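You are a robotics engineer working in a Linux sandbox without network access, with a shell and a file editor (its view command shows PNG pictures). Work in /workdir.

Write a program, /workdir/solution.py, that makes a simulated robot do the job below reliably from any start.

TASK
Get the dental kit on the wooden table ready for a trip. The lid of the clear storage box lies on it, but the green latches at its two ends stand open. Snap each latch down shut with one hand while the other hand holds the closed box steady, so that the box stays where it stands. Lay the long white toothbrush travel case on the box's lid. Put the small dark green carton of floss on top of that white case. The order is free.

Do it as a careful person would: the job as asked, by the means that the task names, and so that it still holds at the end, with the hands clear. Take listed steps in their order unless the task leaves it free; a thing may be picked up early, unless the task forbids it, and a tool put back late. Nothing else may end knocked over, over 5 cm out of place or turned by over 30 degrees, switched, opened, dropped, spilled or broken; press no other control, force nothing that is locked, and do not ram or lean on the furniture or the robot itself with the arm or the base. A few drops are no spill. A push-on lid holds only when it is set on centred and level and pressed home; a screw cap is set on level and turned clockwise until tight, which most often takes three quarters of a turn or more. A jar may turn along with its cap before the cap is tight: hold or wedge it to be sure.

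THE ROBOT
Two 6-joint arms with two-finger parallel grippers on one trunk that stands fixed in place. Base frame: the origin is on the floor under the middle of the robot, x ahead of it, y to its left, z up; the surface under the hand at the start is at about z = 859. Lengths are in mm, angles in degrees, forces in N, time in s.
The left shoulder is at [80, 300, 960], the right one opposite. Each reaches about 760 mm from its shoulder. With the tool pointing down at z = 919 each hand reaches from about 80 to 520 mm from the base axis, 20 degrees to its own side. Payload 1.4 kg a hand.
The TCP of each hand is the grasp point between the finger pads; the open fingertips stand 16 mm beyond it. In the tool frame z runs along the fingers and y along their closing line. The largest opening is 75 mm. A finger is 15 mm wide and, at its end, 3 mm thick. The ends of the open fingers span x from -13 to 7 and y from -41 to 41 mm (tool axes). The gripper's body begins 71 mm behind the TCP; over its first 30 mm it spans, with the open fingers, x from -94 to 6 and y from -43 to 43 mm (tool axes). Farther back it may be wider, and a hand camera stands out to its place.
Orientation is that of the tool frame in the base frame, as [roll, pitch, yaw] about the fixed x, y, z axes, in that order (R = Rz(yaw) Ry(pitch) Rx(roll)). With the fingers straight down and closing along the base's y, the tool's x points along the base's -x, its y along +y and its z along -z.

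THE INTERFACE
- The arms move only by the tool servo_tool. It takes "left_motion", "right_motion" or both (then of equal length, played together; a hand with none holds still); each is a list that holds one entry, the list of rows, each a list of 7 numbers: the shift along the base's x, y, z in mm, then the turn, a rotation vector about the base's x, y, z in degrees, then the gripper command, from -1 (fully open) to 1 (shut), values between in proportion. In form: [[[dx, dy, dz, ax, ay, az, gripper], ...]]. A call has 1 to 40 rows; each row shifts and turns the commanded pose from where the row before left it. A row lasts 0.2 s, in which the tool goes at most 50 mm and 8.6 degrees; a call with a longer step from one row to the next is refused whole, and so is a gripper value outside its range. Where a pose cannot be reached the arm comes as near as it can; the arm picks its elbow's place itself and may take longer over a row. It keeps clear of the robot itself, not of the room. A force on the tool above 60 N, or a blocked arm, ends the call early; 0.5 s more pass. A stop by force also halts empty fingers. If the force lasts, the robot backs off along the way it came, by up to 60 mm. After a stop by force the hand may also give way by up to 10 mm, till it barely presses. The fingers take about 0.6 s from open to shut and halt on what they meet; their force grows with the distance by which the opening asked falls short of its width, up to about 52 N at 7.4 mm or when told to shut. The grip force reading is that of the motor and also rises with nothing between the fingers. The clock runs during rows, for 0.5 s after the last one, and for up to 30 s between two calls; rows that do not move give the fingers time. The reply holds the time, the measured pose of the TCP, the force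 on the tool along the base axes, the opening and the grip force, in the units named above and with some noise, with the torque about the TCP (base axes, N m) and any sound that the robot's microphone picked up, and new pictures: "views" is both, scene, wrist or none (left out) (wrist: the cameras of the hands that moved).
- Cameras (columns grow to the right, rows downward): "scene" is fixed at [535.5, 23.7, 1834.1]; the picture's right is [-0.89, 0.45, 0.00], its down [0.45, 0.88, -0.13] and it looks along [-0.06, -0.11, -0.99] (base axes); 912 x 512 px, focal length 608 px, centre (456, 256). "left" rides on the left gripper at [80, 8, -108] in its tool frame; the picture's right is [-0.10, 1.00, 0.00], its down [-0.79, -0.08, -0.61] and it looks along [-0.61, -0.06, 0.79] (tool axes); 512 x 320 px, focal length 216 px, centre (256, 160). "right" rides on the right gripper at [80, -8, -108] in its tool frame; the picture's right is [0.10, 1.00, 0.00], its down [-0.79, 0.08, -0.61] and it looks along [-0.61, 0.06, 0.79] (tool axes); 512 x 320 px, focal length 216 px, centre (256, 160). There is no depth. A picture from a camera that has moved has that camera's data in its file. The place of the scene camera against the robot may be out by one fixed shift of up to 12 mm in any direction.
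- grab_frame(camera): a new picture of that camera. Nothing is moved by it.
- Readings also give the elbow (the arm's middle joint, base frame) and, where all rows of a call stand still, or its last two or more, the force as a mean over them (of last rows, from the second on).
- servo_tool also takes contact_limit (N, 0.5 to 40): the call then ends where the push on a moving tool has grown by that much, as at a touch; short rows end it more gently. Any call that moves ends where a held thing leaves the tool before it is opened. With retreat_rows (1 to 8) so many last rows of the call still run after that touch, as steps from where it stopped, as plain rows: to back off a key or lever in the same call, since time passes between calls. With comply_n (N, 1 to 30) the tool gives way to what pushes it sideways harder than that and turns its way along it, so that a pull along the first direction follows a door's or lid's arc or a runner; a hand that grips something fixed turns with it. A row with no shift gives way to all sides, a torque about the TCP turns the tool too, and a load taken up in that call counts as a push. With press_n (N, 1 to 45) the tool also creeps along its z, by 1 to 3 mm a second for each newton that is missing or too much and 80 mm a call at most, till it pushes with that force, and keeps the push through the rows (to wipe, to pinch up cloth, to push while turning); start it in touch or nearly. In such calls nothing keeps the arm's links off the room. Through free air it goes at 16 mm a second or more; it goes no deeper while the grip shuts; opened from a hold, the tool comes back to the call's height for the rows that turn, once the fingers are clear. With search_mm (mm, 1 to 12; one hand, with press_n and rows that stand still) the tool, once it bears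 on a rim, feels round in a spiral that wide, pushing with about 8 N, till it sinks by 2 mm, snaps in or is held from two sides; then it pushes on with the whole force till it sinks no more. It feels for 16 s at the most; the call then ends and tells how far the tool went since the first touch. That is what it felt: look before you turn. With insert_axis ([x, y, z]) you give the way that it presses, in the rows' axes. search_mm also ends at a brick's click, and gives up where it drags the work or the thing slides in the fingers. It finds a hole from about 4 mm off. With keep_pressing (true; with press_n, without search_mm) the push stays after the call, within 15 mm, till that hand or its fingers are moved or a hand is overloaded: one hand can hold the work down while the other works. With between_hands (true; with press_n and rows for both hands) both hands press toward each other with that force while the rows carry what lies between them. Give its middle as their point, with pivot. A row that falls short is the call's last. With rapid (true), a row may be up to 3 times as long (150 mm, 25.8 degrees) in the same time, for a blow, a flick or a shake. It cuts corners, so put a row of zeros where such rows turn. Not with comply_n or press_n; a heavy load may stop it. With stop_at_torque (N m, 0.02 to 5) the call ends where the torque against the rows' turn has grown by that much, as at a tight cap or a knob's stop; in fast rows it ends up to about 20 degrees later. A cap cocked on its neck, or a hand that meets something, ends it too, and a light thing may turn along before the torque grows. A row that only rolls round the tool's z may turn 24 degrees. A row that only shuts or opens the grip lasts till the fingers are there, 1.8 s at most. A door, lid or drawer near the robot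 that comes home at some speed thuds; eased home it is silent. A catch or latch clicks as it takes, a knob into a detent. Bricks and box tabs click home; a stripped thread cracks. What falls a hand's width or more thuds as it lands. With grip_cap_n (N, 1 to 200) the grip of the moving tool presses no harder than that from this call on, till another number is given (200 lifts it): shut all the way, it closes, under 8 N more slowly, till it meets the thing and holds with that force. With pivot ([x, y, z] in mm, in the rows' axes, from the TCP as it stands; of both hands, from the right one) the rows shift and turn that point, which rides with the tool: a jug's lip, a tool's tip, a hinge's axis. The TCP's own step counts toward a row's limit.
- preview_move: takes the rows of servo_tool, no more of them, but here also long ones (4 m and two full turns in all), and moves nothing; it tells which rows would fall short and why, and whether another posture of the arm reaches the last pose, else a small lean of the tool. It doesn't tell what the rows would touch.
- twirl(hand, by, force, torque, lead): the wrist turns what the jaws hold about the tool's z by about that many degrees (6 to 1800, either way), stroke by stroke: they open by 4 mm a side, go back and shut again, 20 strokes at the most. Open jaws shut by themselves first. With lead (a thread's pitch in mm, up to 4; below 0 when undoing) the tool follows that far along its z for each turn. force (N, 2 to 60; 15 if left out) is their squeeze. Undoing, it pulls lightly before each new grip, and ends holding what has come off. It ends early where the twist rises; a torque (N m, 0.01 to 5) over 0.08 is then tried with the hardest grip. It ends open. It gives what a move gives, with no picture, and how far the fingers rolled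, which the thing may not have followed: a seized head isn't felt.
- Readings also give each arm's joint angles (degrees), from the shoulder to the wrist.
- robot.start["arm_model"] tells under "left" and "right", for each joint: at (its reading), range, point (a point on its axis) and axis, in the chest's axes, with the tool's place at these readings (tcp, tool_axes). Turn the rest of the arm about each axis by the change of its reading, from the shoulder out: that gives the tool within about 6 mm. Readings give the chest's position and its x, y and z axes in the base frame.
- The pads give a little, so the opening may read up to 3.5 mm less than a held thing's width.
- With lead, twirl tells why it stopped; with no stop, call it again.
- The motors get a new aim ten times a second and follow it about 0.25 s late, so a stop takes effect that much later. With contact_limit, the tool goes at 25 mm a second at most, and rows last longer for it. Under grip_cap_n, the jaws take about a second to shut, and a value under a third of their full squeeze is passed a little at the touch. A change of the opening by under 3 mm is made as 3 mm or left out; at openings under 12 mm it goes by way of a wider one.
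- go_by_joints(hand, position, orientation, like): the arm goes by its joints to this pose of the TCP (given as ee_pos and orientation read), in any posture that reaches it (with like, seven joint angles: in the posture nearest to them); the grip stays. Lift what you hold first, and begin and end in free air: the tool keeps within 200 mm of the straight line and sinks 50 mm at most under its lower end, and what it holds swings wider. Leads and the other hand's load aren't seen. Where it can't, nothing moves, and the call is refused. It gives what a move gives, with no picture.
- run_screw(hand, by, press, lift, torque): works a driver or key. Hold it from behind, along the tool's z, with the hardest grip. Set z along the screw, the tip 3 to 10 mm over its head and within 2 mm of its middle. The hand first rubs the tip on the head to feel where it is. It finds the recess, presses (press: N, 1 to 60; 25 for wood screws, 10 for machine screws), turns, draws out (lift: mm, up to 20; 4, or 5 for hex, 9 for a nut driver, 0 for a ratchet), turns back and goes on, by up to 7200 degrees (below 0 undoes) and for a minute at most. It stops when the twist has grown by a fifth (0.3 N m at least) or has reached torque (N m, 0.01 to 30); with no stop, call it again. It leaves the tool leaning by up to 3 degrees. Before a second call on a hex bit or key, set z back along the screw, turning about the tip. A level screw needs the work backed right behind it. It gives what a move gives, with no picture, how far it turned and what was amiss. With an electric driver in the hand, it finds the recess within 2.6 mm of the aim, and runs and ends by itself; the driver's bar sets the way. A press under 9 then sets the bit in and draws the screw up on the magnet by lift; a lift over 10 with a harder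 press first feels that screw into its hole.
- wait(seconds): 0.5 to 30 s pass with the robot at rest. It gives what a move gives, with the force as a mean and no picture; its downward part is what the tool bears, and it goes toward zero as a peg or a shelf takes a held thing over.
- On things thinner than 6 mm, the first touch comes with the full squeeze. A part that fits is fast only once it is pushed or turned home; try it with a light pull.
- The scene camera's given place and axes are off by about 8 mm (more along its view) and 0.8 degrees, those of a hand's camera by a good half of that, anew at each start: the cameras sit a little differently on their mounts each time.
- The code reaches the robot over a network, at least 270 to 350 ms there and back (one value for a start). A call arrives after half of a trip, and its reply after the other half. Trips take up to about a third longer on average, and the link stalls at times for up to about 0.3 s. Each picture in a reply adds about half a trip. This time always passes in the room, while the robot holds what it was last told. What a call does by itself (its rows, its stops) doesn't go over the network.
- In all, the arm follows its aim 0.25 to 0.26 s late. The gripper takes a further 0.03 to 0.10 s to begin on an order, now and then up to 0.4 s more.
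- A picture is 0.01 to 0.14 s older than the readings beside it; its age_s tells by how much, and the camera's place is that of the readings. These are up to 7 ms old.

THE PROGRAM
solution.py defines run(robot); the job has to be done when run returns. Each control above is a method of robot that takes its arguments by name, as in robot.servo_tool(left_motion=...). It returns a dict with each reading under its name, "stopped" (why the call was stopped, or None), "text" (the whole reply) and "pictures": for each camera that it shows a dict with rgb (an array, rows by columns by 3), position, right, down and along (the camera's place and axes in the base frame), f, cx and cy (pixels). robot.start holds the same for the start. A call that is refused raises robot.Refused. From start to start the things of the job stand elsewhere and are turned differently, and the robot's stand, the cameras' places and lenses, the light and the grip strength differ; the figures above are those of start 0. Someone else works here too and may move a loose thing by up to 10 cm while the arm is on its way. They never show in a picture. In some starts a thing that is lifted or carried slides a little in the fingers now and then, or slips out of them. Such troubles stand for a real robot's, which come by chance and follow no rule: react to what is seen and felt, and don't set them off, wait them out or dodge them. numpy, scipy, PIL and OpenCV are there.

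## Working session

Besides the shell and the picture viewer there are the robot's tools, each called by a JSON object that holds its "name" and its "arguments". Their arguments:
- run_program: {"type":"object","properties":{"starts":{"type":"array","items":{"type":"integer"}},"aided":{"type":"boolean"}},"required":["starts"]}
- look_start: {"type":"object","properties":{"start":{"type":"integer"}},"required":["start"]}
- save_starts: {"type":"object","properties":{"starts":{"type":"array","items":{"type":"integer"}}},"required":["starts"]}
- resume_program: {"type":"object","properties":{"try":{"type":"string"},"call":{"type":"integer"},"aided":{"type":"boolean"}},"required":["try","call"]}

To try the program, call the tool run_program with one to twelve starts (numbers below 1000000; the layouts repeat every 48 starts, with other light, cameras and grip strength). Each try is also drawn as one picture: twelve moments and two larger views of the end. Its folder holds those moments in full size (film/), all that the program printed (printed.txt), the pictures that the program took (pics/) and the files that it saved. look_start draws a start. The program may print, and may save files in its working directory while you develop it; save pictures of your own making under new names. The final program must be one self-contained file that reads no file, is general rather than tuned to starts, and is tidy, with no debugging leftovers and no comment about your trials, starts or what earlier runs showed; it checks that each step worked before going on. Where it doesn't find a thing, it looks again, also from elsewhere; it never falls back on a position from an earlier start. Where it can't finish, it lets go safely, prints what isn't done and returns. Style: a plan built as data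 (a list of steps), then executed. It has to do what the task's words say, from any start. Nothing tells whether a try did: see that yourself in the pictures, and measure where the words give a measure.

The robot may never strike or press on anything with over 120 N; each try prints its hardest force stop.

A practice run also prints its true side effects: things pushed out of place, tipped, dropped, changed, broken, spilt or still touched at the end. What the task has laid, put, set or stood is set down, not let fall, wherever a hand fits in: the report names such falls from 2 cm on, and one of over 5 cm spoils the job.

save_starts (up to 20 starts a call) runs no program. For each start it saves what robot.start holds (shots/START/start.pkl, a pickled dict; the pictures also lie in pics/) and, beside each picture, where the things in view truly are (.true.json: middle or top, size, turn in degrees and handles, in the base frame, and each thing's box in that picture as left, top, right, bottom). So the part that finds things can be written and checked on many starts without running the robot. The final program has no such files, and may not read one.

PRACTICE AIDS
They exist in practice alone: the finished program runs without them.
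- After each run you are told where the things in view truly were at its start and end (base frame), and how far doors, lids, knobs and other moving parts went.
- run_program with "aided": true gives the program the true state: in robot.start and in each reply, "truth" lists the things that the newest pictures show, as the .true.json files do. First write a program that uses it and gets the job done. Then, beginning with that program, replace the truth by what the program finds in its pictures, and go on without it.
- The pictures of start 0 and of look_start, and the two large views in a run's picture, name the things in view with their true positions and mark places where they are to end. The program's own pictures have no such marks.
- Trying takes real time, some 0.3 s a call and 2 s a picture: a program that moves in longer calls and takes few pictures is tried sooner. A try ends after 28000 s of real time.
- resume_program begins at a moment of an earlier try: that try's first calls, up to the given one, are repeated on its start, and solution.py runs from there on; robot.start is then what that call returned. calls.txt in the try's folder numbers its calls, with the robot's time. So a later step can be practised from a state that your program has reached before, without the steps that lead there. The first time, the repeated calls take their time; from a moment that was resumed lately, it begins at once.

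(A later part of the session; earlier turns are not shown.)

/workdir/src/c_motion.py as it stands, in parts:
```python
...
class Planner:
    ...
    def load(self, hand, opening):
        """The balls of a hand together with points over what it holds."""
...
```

View /workdir/dev/z.png

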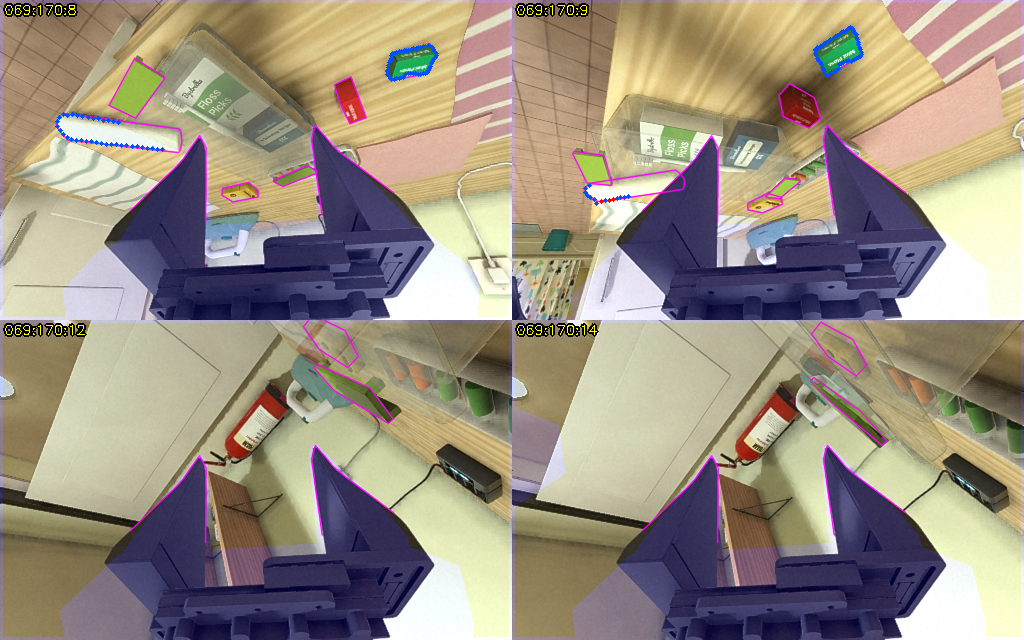

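```bash
cd /workdir/dev; cat > t99.py <<'EOF'
import pickle,glob,numpy as np
np.set_printoptions(precision=0,suppress=True)
o=[]
for f in sorted(glob.glob('../runs/0[4-9]*/dbg.pkl')):
    D,MV,S=pickle.load(open(f,'rb'))
    e=[d for d in D if d['kind']=='find' and d['args']==['box'] and d['shot'][1]['call']>80]
    if e: o.append((abs(e[0]['after'][0][9:11]).max(),f.split('/')[2],e[0]['before'][0][9:11],e[0]['after'][0][9:11]))
print(len(o)); [print(*x[1:]) for x in sorted(o,key=lambda x:-x[0])[:8]]
EOF
python3 t99.py; sed -n "/put ('floss/,\$p" ../runs/069_start171/log.txt | grep -v plan | cut -c1-120 | sed -n '7,60p' | grep -v "observe"
```

```text
68
069_start170 [1. 1.] [40. -6.]
063_start154 [0. 1.] [34. -2.]
055_start102 [ 0. 30.] [ 0. 30.]
069_start160 [14. 15.] [14. 15.]
063_start161 [-1. -1.] [10. 15.]
069_start168 [ 1. -3.] [ 3. 14.]
055_start120 [-4. -2.] [ 7. 14.]
063_start160 [-0. -0.] [13. 14.]
   fingers 37.6 37.7 0.0
   fingers 30.0 29.6 0.7
   fingers 36.6 36.7 0.0
   fingers 29.0 29.2 3.2
   width 29.2 3.2 #94
   go left #95 err [ 0.2  1.5 -0.1] F [ 4.1 -0.1 -1.4]
   go left #96 err [-1.1  1.1  1. ] F [ 0.3  0.4 -3.4]
   width 29.2 2.3 #96
   #97 stopped in row 1 (left hand): the held thing left the tool; the commanded pose is now the measured one ['stopped 
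TROUBLE a move ended early (stopped in row 1 (left hand): the held thing left the tool; the commanded pose is now the me
make_safe () #97 cpu 39
   go left #101 err [ 5.4 -1.5  5.5] F [-2.6 -1.2  3.6]
release ('left', 'floss', 'table') #101 cpu 39
   fingers 51.2 51.0 0.0
   go left #103 err [0.3 0.3 1.2] F [ 1.5  1.9 -2.5]
put ('floss', 'case') #104 cpu 40
search ('floss', 'case') #104 cpu 40
   go left #111 err [ 1.1 -1.2 -1. ] F [-2.3  1.3  0.3]
   go left #115 err [ 0.4 -0.1  1.4] F [ 2.4 -2.8 -0.4]
   fingers 37.7 38.1 0.1
   fingers 30.4 30.3 0.1
   fingers 37.3 37.1 0.1
   fingers 29.4 29.2 2.0
   width 29.2 2.0 #120
   go left #121 err [ 0.2 -0.2 -1.5] F [ 0.8  0.7 -3.2]
   go left #122 err [-0.1  0.3 -1.1] F [ 0.5  0.6 -1.9]
   width 29.6 1.6 #122
   width 29.6 1.5 #124
   go left #127 err [-0.6  0.   0.6] F [ 0.7  0.2 -2.1]
   width 29.2 1.3 #128
   go left #129 err [ 0.5 -1.3  2. ] F [ 5.4 -3.   1.3]
   width 29.6 2.0 #129
release ('left', 'floss', 'case') #129 cpu 54
   fingers 51.6 51.3 0.2
   go left #131 err [-0.1 -0.9 -1.6] F [ 1.6 -1.3 -1. ]
search ('floss', 'case') #131 cpu 54
withdraw () #133 cpu 54
search ('box', 'case', 'floss') #133 cpu 54
   37 find #135 scene ['box']  bo 96/64/0 bo 97/68/0 True
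END #135 cpu 56
```

```bash
cd /workdir && cat src/a_geom.py && cat src/d_job.py
```

```text
"""Get the dental kit ready: shut both latches, lay the case on the lid, put the floss on the case.

One Kalman filter holds the places and sizes of the things together with the errors of the cameras
and the joints; it is fed by the outlines seen in the pictures. Hand poses are chosen by a search
over reach and clearance. Forces are made by commanding the soft joints beyond where they stand.
Units: mm, degrees, N.
"""
from contextlib import suppress
from dataclasses import dataclass, field
from itertools import product, takewhile

import cv2
import numpy as np
from scipy.spatial.distance import cdist
from scipy.spatial.transform import Rotation

PLAN = [
    dict(step="survey", goal="find the things"),
    dict(step="shut_latch", goal="snap the first latch shut", args=("latch A",)),
    dict(step="shut_latch", goal="snap the second latch shut", args=("latch B",)),
    dict(step="put", goal="lay the toothbrush case on the lid", args=("case", "box")),
    dict(step="put", goal="put the floss on the case", args=("floss", "case")),
    dict(step="withdraw", goal="take the hands clear and check the result"),
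]
ATTEMPTS, PASSES = 4, 2                               # of a step in a row, and through the plan

X, Y, Z = np.eye(3)
DOWN = np.diag([-1.0, 1.0, -1.0])
HANDS = ("left", "right")
OTHER = dict(left="right", right="left")

# First guesses (width, length, height), which the pictures then correct.
SIZES = dict(box=(160, 262, 81), lozenges=(24, 49.5, 41.5), floss=(29, 44, 19.3),
             case=(50.5, 194, 33), tester=(62, 89, 22))
TABLE_HEIGHT = 859
RAISED = dict(case=("box",), floss=("box", "case"))   # what a thing may lie on, besides the table
LEEWAY = dict(box=(38, 30, 200), case=(0, 55, 200))   # for what is set on a thing: across, along, turn
CARRIED, FRAIL = ("case", "floss"), ("floss",)
GRIP_FORCE, PINCH_FORCE, NO_CAP = dict(case=16, floss=4), 2, 200
SPARE_OPENING = dict(case=26, floss=20)
ASKEW = dict(case=11, floss=5)                        # by which a held thing may seem too wide
DETENT_PUSHES = (4, 6, 9)                             # on an open latch, one after the other till it gives
# On a folded latch till it clicks: the force, and the share of the widest lead that it may take.
# The first one lasts; the robot itself ends the last one.
PUSHES = ((8, 0.65), (18, 1), (26, 1), (33, 1), (40, 1), (46, 1), (52, 1.35))
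PUSH_DEPTHS = (20, 23)                                # below its hinge, for a level and for an upright finger
LATCH_END = {"latch A": 1, "latch B": -1}
HINGE_INSET = (3.4, 4.0)                              # from the lid's end and from its top
LATCH_PLATE = ((-38.7, -2.5, 5), (38.7, 26.5, 8.5))   # of an open latch, from its hinge's middle

# Sections of a finger in the tool frame: z, back x, front x, thickness.
FINGER = np.array([(16, -4.8, 5.9, 2), (8, -9.9, 5.6, 3.8), (0, -16.3, 5.3, 5.6), (-8, -22.1, 5, 7),
                   (-17, -28.4, 4.8, 10.2), (-26, -34.9, 4.7, 14.2), (-36, -43, 4.6, 18.5),
                   (-46, -60, 4.5, 22.8), (-58, -90, 5, 24)])
PARKED = np.array([-27, -15, 106, 72, 90, 0.0])       # joint angles of an arm that is out of the way
LOOKOUTS = [(500, 220), (520, -220), (650, 150), (680, -150), (420, 60), (420, -60), (520, 380), (520, -400)]
STIFFNESS = np.array([80, 80, 80, 10, 10, 10])        # of the joints, N m per radian
WIDEST_LEAD = (265, 54, 29.2)                         # of a command: shift, turn, one joint; more counts as blocked


class Trouble(Exception):
    """A step has not worked."""


# ---------------------------------------------------------------- geometry

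def norm(v):
    return np.linalg.norm(v, axis=-1)


def unit(v):
    return v / (norm(v)[..., None] + 1e-9)


def over(value, limit=0):
    return np.maximum(value - limit, 0)


def ramp(value, zero, one):
    return np.clip((value - zero) / (one - zero), 0, 1)


def rot(axis, degrees):
    """Rotation matrices about one unit axis."""
    angle, cross = np.radians(degrees)[..., None, None], np.cross(np.eye(3), axis)
    return np.eye(3) + np.sin(angle) * cross + (1 - np.cos(angle)) * (cross @ cross)


def spin(vector):
    """Rotation matrices of rotation vectors."""
    return Rotation.from_rotvec(np.radians(vector)).as_matrix()


def heading(v):
    return np.degrees(np.arctan2(v[..., 1], v[..., 0]))


def apply(axes, v):
    return (axes @ v[..., None])[..., 0]


def placed(points, origin, axes):
    """Points given in a frame, in that frame's parent."""
    return origin[..., None, :] + points @ np.swapaxes(axes, -1, -2)


def corners(low, high):
    return np.array([[x, y, z] for x in (low[0], high[0]) for y in (low[1], high[1])
                     for z in (low[2], high[2])], float)


def rounded_bar():
    """The toothbrush case at unit size: a rounded section and chamfered ends."""
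    angle = np.radians(np.arange(7.5, 360, 15))
    x, z = (np.sign(v) * abs(v) ** (2 / 3.5) for v in (np.cos(angle), np.sin(angle)))
    return np.concatenate([np.c_[x * width, np.full(len(x), end * length), 0.5 + z * height] for end in (1, -1)
                           for width, length, height in ((0.5, 0.487, 0.5), (0.45, 0.5, 0.42))])


BRICK = corners((-0.5, -0.5, 0), (0.5, 0.5, 1))
BAR = rounded_bar()


def block_distance(points, block):
    """Signed distance of points from a block, given as (middle of its foot, axes, size)."""
    origin, axes, size = block
    beyond = abs((points - origin) @ axes - Z * size / 2) - size / 2
    return norm(over(beyond)) + np.minimum(beyond.max(-1), 0)


def fingertip(finger):
    """In the tool frame: the tip of the shut fingers (0) or of one of the open ones (1, -1)."""
    return np.array([0.5, 38.5 * finger, 14])


def hand_balls(opening):
    """Groups of balls (x, y, z, radius) in the tool frame: two fingers, body, camera."""
    z, back, front, thick = FINGER.T
    radius = thick / 2
    fingers = [np.concatenate([np.c_[x, side * (opening / 2 + radius), z - 1, radius]
                               for x in (back + radius, front - radius)]) for side in (1, -1)]
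    reach = max(opening / 2 + 12, 30)
    body = [(x, y, -76, 20) for x in (-8, -44, -80) for y in (-reach, 0, reach)] + [(-44, 0, -125, 38)]
    camera = [(15, 0, -122, 18), (50, 0, -122, 18), (88, 0, -119, 29)]
    return fingers + [np.array(body, float), np.array(camera, float)]


def minimise(cost, centre, spread, count=1500, rounds=8):
    """Random search that breeds the best rows of parameters; returns the best row and its cost."""
    rng = np.random.default_rng(0)
    centre, spread = np.array(centre, float), np.array(spread, float)
    rows = np.vstack([centre, centre + spread * rng.uniform(-1, 1, (count, len(centre)))])
    costs = cost(rows)
    for k in range(rounds):
        best = np.argsort(costs)[:max(2, count // 60 >> k)]
        new = rows[rng.choice(best, count // 4)]
        new = new + rng.normal(size=new.shape) * spread * 0.2 * 0.68 ** k
        new = np.clip(new, centre - spread, centre + spread)
        rows, costs = np.vstack([rows[best], new]), np.r_[costs[best], cost(new)]
    return rows[costs.argmin()], costs.min()


class Arm:
    """Kinematics of one arm; all methods take stacks of joint angles or poses."""
    SHOULDER, UPPER, FOREARM, DROP = 20, 264, np.array([245, 0, 60.0]), 74
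    TOOL = np.array([44, 0, 166.3])

    def __init__(self, hand, start):
        model = start["arm_model"][hand]
        points = np.array(model["point"]) + start["chest position"]
        self.side = 1 if hand == "right" else -1
        self.base = np.r_[points[0, :2], points[1, 2]]
        self.low, self.high = np.delete(model["range"], 2, 0).T
        self.straight = np.degrees(np.arctan2(self.FOREARM[2], self.FOREARM[0]))
        self.low[2] = self.straight + 8

    def chain(self, q):
        """Shoulder, elbow, wrist joint, wrist centre and tool axes."""
        swing = rot(Z, self.side * q[..., 0])
        upper, fore, wrist = (swing @ rot(Y, q[..., 1:2 + k].sum(-1) - 90 * k) for k in range(3))
        shoulder = self.base + swing @ X * self.SHOULDER
        elbow = shoulder + upper @ Z * self.UPPER
        joint = elbow + fore @ self.FOREARM
        axes = wrist @ rot(X, self.side * (90 - q[..., 4])) @ rot(Z, -self.side * q[..., 5]) @ DOWN
        return shoulder, elbow, joint, joint - wrist @ Z * self.DROP, axes

    def pose(self, q):
        *_, centre, axes = self.chain(q)
        return centre + axes @ self.TOOL, axes

    def solve(self, tcp, axes):
        """Joint angles of a pose; beyond reach the elbow's angle goes on falling below its limit."""
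        centre = tcp - axes @ self.TOOL - self.base
        swing = heading(centre)
        wrist = rot(Z, -swing) @ axes @ DOWN
        pitch = np.arctan2(wrist[..., 0, 2], wrist[..., 2, 2])
        lean, roll = np.arcsin(np.clip(wrist[..., 1, 2], -1, 1)), np.arctan2(wrist[..., 1, 0], wrist[..., 1, 1])
        out = norm(centre[..., :2]) + self.DROP * np.sin(pitch) - self.SHOULDER
        up = centre[..., 2] + self.DROP * np.cos(pitch)
        upper, fore = self.UPPER, norm(self.FOREARM)
        cosine = (out ** 2 + up ** 2 - upper ** 2 - fore ** 2) / (2 * upper * fore)
        bend = np.arccos(np.clip(cosine, -1, 1)) - 2 * over(cosine, 1)
        lift = np.arctan2(out, up) - np.arctan2(fore * np.sin(bend), upper + fore * np.cos(bend))
        lift, bend, pitch, lean, roll = np.degrees(np.broadcast_arrays(lift, bend, pitch, lean, roll))
        bend = bend + self.straight
        return np.stack([self.side * swing, lift, bend, pitch - lift - bend + 180,
                         90 + self.side * lean, -self.side * roll], -1)

    def within_reach(self, q):
        """Joint angles that come as near as may be to those of a pose beyond reach."""
        return q + over(self.low[2] - 2 - q[..., 2:3]) * [0, -0.5, 1, -0.5, 0, 0]

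    def pushing(self, q, tip, force):
        """The command under which a fingertip that is held at q pushes with this force."""
        tcp, axes = self.pose(q[..., None, :] + np.vstack([np.zeros(6), 0.01 * np.eye(6)]))
        tip = tcp + axes @ tip
        torque = (tip[..., 1:, :] - tip[..., :1, :]) @ force / np.radians(0.01) / 1000
        return q + np.degrees(torque / STIFFNESS)

    def wind_up(self, q, tip, force):
        """The share of the widest allowed lead that this push takes."""
        command = self.pushing(q, tip, force)
        (tcp, axes), (aim, aim_axes) = self.pose(q), self.pose(command)
        turn = np.degrees(np.arccos(np.clip(((axes * aim_axes).sum((-1, -2)) - 1) / 2, -1, 1)))
        return (np.stack([norm(aim - tcp), turn, abs(command - q).max(-1)], -1) / WIDEST_LEAD).max(-1)

    def balls(self, q, hand):
        """Centres and radii of the hand's balls, followed by those along the arm."""
        shoulder, elbow, joint, centre, axes = self.chain(q)
        across = rot(Z, self.side * q[..., 0]) @ Y
        motor, arch = 64 * np.cross(across, unit(joint - centre)), 20 * np.cross(unit(joint - elbow), across)
        links = [centre, centre + motor, joint + 0.8 * motor, joint, *np.linspace(joint, elbow, 5)[1:4] + arch,
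                 elbow, (elbow + shoulder) / 2]
        tool = placed(hand[:, :3], centre + axes @ self.TOOL, axes)
        return np.concatenate([tool, np.stack(links, -2)], -2), np.r_[hand[:, 3], 44, 40, 36, 46, 40, 42, 52, 55, 45]


# ---------------------------------------------------------------- the job

class Job:
    """The steps of the plan. Each checks its own result and raises Trouble if that is not right."""

    def __init__(self, robot):
        self.body = Body(robot)
        self.world = self.body.world
        self.planner = Planner(self.world)
        self.troubles = Trouble, robot.Refused
        self.done, self.unseen, self.taken_at = set(), set(SIZES), {}
        self.lookouts = iter(LOOKOUTS * ATTEMPTS)
        self.deeper, self.slant = dict.fromkeys(LATCH_END, 0), dict.fromkeys(LATCH_END, 0)    # learnt from pushes that fail

    def travel(self, hand, goal, step=35):
        body = self.body
        body.follow(hand, self.planner.route(hand, body.true(hand), goal, body.openings[hand],
                                             body.true(OTHER[hand]))[1:], step)

    def bring(self, hand, goal, opening):
        """Take an empty hand somewhere with its fingers as narrow as may be, and set their opening."""
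        self.body.fingers(hand, min(opening, self.body.aim[hand]), grip_cap_n=NO_CAP)
        self.travel(hand, goal)
        if opening > self.body.aim[hand]:
            self.body.fingers(hand, opening)

    def shift(self, hand, goal, within=None):
        """Move a hand a short way to a place, turning it only as far as its reach needs."""
        arm, start = self.body.arms[hand], self.body.true(hand)
        tcp, axes = arm.pose(start)

        def cost(q):
            there, turned = arm.pose(q)
            return (norm(there - goal) / 2) ** 2 + 100 * ((turned - axes) ** 2).sum((1, 2)) + self.planner.strain(hand, q)

        end = minimise(cost, start, np.full(6, 2 + norm(goal - tcp) / 3), 1500, 12)[0]
        self.body.follow(hand, np.linspace(start, end, 4)[1:], 18, within)

    def rise(self, hand, height):
        """Lift a hand while drawing it back along its fingers."""
        tcp, axes = self.world.tool(hand, self.body.joints)
        self.shift(hand, tcp + height * unit(Z - axes[:, 2]))

    def parked(self, hand):
        return norm(self.body.joints[hand] - PARKED) < 5

    def park(self, *hands):
        for hand in hands:
            if not self.parked(hand):
                self.travel(hand, PARKED + self.world.joint_error(hand))

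    def look(self, hand, name, close_up):
        """Take a picture in which a thing must be found, where it was or anywhere else.
        Close up it may be hard to make out; the fingers then have to tell."""
        shot = self.body.shoot(hand)
        seen = self.world.observe(shot, [name])[name]
        if seen or (close_up and seen is None):
            return
        if not self.world.find(name, shot) and not close_up:
            raise Trouble(f"the {name} is not seen where it was")

    def view(self, hand, points, distance, seen_from=()):
        self.travel(hand, self.planner.view(hand, points, self.body.true(OTHER[hand]), distance, seen_from))
        return self.body.shoot(hand)

    def search(self, *needed):
        """See all things with the scene camera; for a needed one that it misses, look over the table with the hands."""
        def take_in(shot):
            seen = self.world.observe(shot, self.unseen)
            from_below = sorted(self.unseen, key=lambda name: (len(RAISED.get(name, ())), name))
            self.unseen -= {name for name in from_below if seen.get(name) or self.world.find(name, shot)}

        self.park(*HANDS)
        self.unseen = set(SIZES)
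        take_in(self.body.shoot("scene"))
        while self.unseen.intersection(needed):
            spot = next(self.lookouts, None)
            if not spot:
                raise Trouble(f"the {min(self.unseen.intersection(needed))} is nowhere to be seen")
            hand = "left" if spot[1] > 0 else "right"
            self.park(OTHER[hand])
            take_in(self.view(hand, [*spot, self.world.top("table")] + BRICK * [200, 200, 0], 330))

    def need(self, *names):
        if self.unseen.intersection(names):
            self.search(*names)

    def survey(self):
        """Find the things, and show them to each hand from two sides, which measures that arm's errors too."""
        world = self.world
        for hand in HANDS:
            if not self.parked(hand):
                self.rise(hand, 130)
        self.search("box", *CARRIED)
        for hand, arm in self.body.arms.items():
            name = min(CARRIED, key=lambda name: norm(world.block(name)[0] - arm.base))
            latch = min(LATCH_END, key=lambda latch: norm(world.hinge(latch)[0] - arm.base))
            points = np.vstack([placed(BRICK * size, origin, axes)
                                for origin, axes, size in (world.block(name), world.plate(latch, 90))])
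            eyes = []
            for _ in range(4):
                shot = self.view(hand, points, 270, eyes)
                seen = world.observe(shot, [name])
                eyes.append(world.camera(shot)[0])
                for other in SIZES:
                    if other not in seen or (other == name and not seen[name]):
                        world.find(other, shot)
                if len(eyes) > 1 and seen["box"]:
                    break
            self.park(hand)

    def stroke(self, way, *end):
        return self.planner.latch_stroke(way.pusher, way.latch, way.finger, way.push, *end)

    def hold_box(self, way):
        """Bring the pusher over the latch and set the holder down on the lid."""
        body, world, planner = self.body, self.world, self.planner
        if planner.arm_gap(way.pusher, self.stroke(way), body.true(way.holder)).min() < 50:
            self.park(way.holder)
        self.bring(way.pusher, self.stroke(way)[0], 75 * abs(way.finger))
        seen = [world.observe(body.shoot(way.pusher), ["box"])["box"]]
        self.bring(way.holder, planner.lid_touch(way.holder, way.latch, way.hold)[0], 0)
        for hand in (way.holder, way.pusher):
            if hand == way.pusher:
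                body.follow(hand, self.stroke(way)[1], 12)
            seen.append(world.observe(body.shoot(hand))["box"])
            if False in seen[-2:] and True not in seen[-2:]:
                raise Trouble("the box is not seen where it was")
        body.follow(way.holder, planner.lid_touch(way.holder, way.latch, way.hold)[1:], 10)
        for force in (7, 16):
            body.drive(body.pressing(way.holder, 0, -force * Z), 10)

    def start_latch(self, way):
        """Take the open latch down out of its detent, bearing on it harder if it holds the fingertip up."""
        body, arm = self.body, self.body.arms[way.pusher]
        _, above, touch, past = self.stroke(way)[:4]
        body.follow(way.pusher, above, 12, within=4)
        body.follow(way.pusher, [touch, past], 5)
        for force in (*DETENT_PUSHES, None):
            if body.place(way.pusher)[2] < arm.pose(past)[0][2] + 9:
                return
            if force:
                body.drive(body.pressing(way.pusher, way.finger, -force * Z), 8, rest=1, and_back=True)
        raise Trouble("the latch does not fold")

    def fold_latch(self, way):
        """Fold the latch on till the fingertip lies against it, anew if that is too near the hinge."""
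        body, arm = self.body, self.body.arms[way.pusher]
        depth = np.interp(-leaning(way.push)[2, 2], (0, 1), PUSH_DEPTHS) + self.deeper[way.latch]
        height = arm.pose(self.stroke(way, depth)[-1])[0][2]
        depth -= over(arm.pose(self.stroke(way)[3])[0][2] - body.place(way.pusher)[2])
        for count in range(3):
            if count:
                body.follow(way.pusher, self.stroke(way)[3], 8)
            body.follow(way.pusher, self.stroke(way, depth, 2)[4:], 3)
            too_high = body.place(way.pusher)[2] - height
            if too_high < 3 or body.clicked:
                return
            depth += min(too_high - 1, 5)

    def snap_latch(self, way):
        """Lean on the folded latch and give it ever harder pushes till it clicks; the holder pushes against that."""
        body, axes = self.body, self.world.hinge(way.latch)[1]
        shut = body.arms[way.pusher].pose(self.stroke(way)[-1])[0]
        places = []
        for strength, utmost in PUSHES:
            push, hold = latch_forces(axes[:, 1], strength, self.slant[way.latch])
            try:
                body.drive(body.pressing(way.pusher, way.finger, push, utmost)
                           | body.pressing(way.holder, 0, hold, min(utmost, 0.94)), 15, rest=3, and_back=bool(places))
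            except Trouble:
                if not body.clicked:
                    raise
            if body.clicked:
                return
            places.append(np.array([body.place(way.pusher), body.place(way.holder)]) @ axes)
            (aside, _, up), crept = places[-1] - places[0]
            if norm(crept[:2]) > 3 + 1.5 * len(places):
                self.slant[way.latch] -= 0.12 * axes[:, :2] @ unit(crept[:2])
                raise Trouble("the hold on the box slips")
            if up > 6 or abs(aside) > 20:
                self.deeper[way.latch] += 3
                raise Trouble("the finger slides off the latch")
            if len(places) == len(PUSHES) - 1:
                self.deeper[way.latch] += -4 if (shut - body.place(way.pusher)) @ axes[:, 1] > 6 else 3
        raise Trouble("the latch has not clicked")

    def leave_latch(self, way):
        """Ease off with both hands; take the pusher out and up, farther out if the latch catches it; let the box go."""
        body, outward = self.body, self.world.hinge(way.latch)[1][:, 1]
        body.drive(body.pressing(way.pusher, way.finger, 0 * Z) | body.pressing(way.holder, 0, -16 * Z), 20)
        touch = body.arms[way.pusher].pose(self.stroke(way)[-1])[0]
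        for room in (12 if way.latch in self.done else 22, 30, 42):
            self.shift(way.pusher, touch + room * outward, within=4)
            self.shift(way.pusher, touch + room * outward + 60 * Z)
            if body.place(way.pusher)[2] > touch[2] + 42:
                break
        body.follow(way.holder, self.planner.lid_touch(way.holder, way.latch, way.hold)[::-1], 15)
        self.world.doubt("box", (2, 2, 0, 0, 0, 1))

    def shut_latch(self, latch):
        """One hand holds the box by its lid while the other folds the latch down and pushes till it clicks."""
        world = self.world
        if latch in self.done:
            return
        self.need("box")
        way = self.planner.latching(latch)
        self.hold_box(way)
        try:
            self.start_latch(way)
            self.fold_latch(way)
            if not self.body.clicked:
                self.snap_latch(way)
            self.done.add(latch)
        finally:
            world.assume(world.at[latch], *((0, 2) if latch in self.done else (30, 30)))
            self.leave_latch(way)

    def lies_on(self, name, target):
        """Whether a thing is believed to lie well inside the top of another."""
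        origin, axes, size = self.world.block(target)
        offset = abs((self.world.block(name)[0] - origin) @ axes)[:2]
        return self.world.things[name].support == target and bool((offset < size[:2] * [0.3, 0.38]).all())

    def check_held(self, hand, name):
        _, axes, size = self.world.block(name)
        if not (self.body.holds(hand) and -7 < self.body.openings[hand] - size[abs(axes[1]).argmax()] < ASKEW[name]):
            raise Trouble(f"the {name} is not squarely between the fingers")

    def reach_for(self, name, target):
        """Bring open fingers round a thing in a way that suits its target, looking on the way.
        Returns the hand, or None if the thing has been moved meanwhile."""
        body, world, planner = self.body, self.world, self.planner
        origin, axes, size = world.block(name)
        ways = [(hand, quarter) for hand, arm in body.arms.items() for quarter in range(4)
                if size[1 - quarter % 2] < 60 and arm.side * origin[1] < 120]
        (cost, row), hand, quarter = min(((planner.transfer(hand, name, target, quarter), hand, quarter)
                                          for hand, quarter in ways), key=lambda way: way[0][0])
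        if cost > 1000:
            raise Trouble(f"the {name} cannot be reached")
        grip, opening = planner.grip(name, quarter, row)
        self.park(OTHER[hand])
        self.bring(hand, planner.taking(hand, name, grip)[0], opening)
        for stage in range(3):
            if stage:
                body.follow(hand, planner.taking(hand, name, grip)[1:stage + 1], 10, within=2)
            self.look(hand, name, close_up=stage == 2)
            place, turn, shape = world.block(name)
            if norm(place - origin) > 8 or norm(np.cross(turn[0], axes[0])) > 0.1 or abs(shape[2] - size[2]) > 4:
                if stage:
                    self.rise(hand, 50)
                return None
            origin = place
        return hand

    def pick(self, name, target):
        """Take a thing and lift it; returns the hand."""
        body, world = self.body, self.world
        hand = next(filter(None, (self.reach_for(name, target) for _ in range(4))), None)
        if not hand:
            raise Trouble(f"the {name} does not stay in one place")
        _, axes, size = world.block(name)
        square = abs(world.tool(hand, body.joints)[1][:, 1] @ axes)
        self.taken_at[hand] = body.true(hand), world.things[name].support
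        world.hold(name, hand, body.joints)
        if name in FRAIL and square.max() > np.cos(np.radians(4)):
            body.pinch(hand, size[square.argmax()])
        else:       # this grip follows a thing that is taken askew and settles later
            body.fingers(hand, 0, grip_cap_n=GRIP_FORCE[name])
        self.check_held(hand, name)
        self.shift(hand, body.place(hand) + 12 * Z)
        body.follow(hand, self.planner.getting_clear(hand, body.true(hand), body.openings[hand], 40), 14)
        self.check_held(hand, name)
        return hand

    def release(self, hand, name, support):
        """Open the fingers from a thing that stands on its support, and draw the hand back."""
        body, world = self.body, self.world
        origin, axes, _ = world.block(name, None, body.joints)
        world.lay(name, support, origin, heading(axes[:, 1]) - 90, 4)
        body.fingers(hand, body.openings[hand] + 22)
        self.rise(hand, 60)

    def put(self, name, target):
        """Carry a thing over its target, lower it there and let go."""
        body, world, planner = self.body, self.world, self.planner
        self.need(name, target)
        if name in self.done and self.lies_on(name, target):
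            return
        if target != "box" and not self.lies_on(target, "box"):
            raise Trouble(f"the {target} is not in its place")
        hand = self.pick(name, target)

        def above(*heights):
            return planner.lowering(hand, name, target, row, heights)

        shot = body.shoot("scene")
        if world.observe(shot, [target])[target] is False:
            world.find(target, shot)
        row = planner.setting(hand, name, target)
        self.travel(hand, above(35)[0], 22)
        self.check_held(hand, name)
        world.observe(body.shoot(hand), [name])
        body.follow(hand, above(12), 6, within=2)
        world.observe(body.shoot(hand), [name])
        self.check_held(hand, name)
        body.follow(hand, above(10, -3), 4)
        self.check_held(hand, name)
        self.release(hand, name, target)
        self.done.add(name)
        self.search(name, target)
        if not self.lies_on(name, target):
            raise Trouble(f"the {name} does not lie well on the {target}")

    def withdraw(self):
        """With the hands parked, see once more that everything is as asked."""
        self.search("box", *CARRIED)
        self.park(*HANDS)
        self.world.find("box", self.body.shoot("scene"))
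        for entry in PLAN:
            args = entry.get("args")
            if entry["step"] == "put" and not self.lies_on(*args):
                raise Trouble("the {} is not on the {}".format(*args))
            if entry["step"] == "shut_latch" and self.world.get(*args)[0] > 35:
                self.done.discard(*args)
                raise Trouble("a latch stands open")

    def make_safe(self):
        """After trouble: stop pressing, put back what is still held, and take the hands away."""
        body, world = self.body, self.world
        body.drive({hand: [body.joints[hand]] for hand in HANDS}, 15, rest=4)
        for hand, arm in body.arms.items():
            name = next((name for name, thing in world.things.items() if thing.support == hand), None)
            if name:
                grasp, support = self.taken_at[hand]
                tcp, axes = arm.pose(grasp)
                if body.holds(hand) and norm(arm.pose(body.true(hand))[0] - tcp) > 8:
                    self.travel(hand, arm.solve(tcp + 15 * (Z - axes[:, 2]), axes), 20)
                    body.follow(hand, grasp, 5)
                self.release(hand, name, support)
            elif not self.parked(hand):
                self.rise(hand, 60)
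        self.park(*HANDS)

    def attempt(self, step, *args):
        """Try a step a few times, making safe and looking afresh in between; returns what stood in its way."""
        for count in range(ATTEMPTS):
            self.planner.wariness = min(15 * count, 30)
            try:
                return step(*args)
            except self.troubles as trouble:
                last, self.unseen = trouble, set(SIZES)
            for _ in range(ATTEMPTS):
                with suppress(*self.troubles):
                    self.make_safe()
                    break
        return last


def run(robot):
    job = Job(robot)
    for _ in range(PASSES):
        troubles = {entry["goal"]: job.attempt(getattr(job, entry["step"]), *entry.get("args", ())) for entry in PLAN}
        if not any(troubles.values()):
            return
    for goal, trouble in troubles.items():
        if trouble:
            print(f"Not done: {goal} ({trouble})")
```

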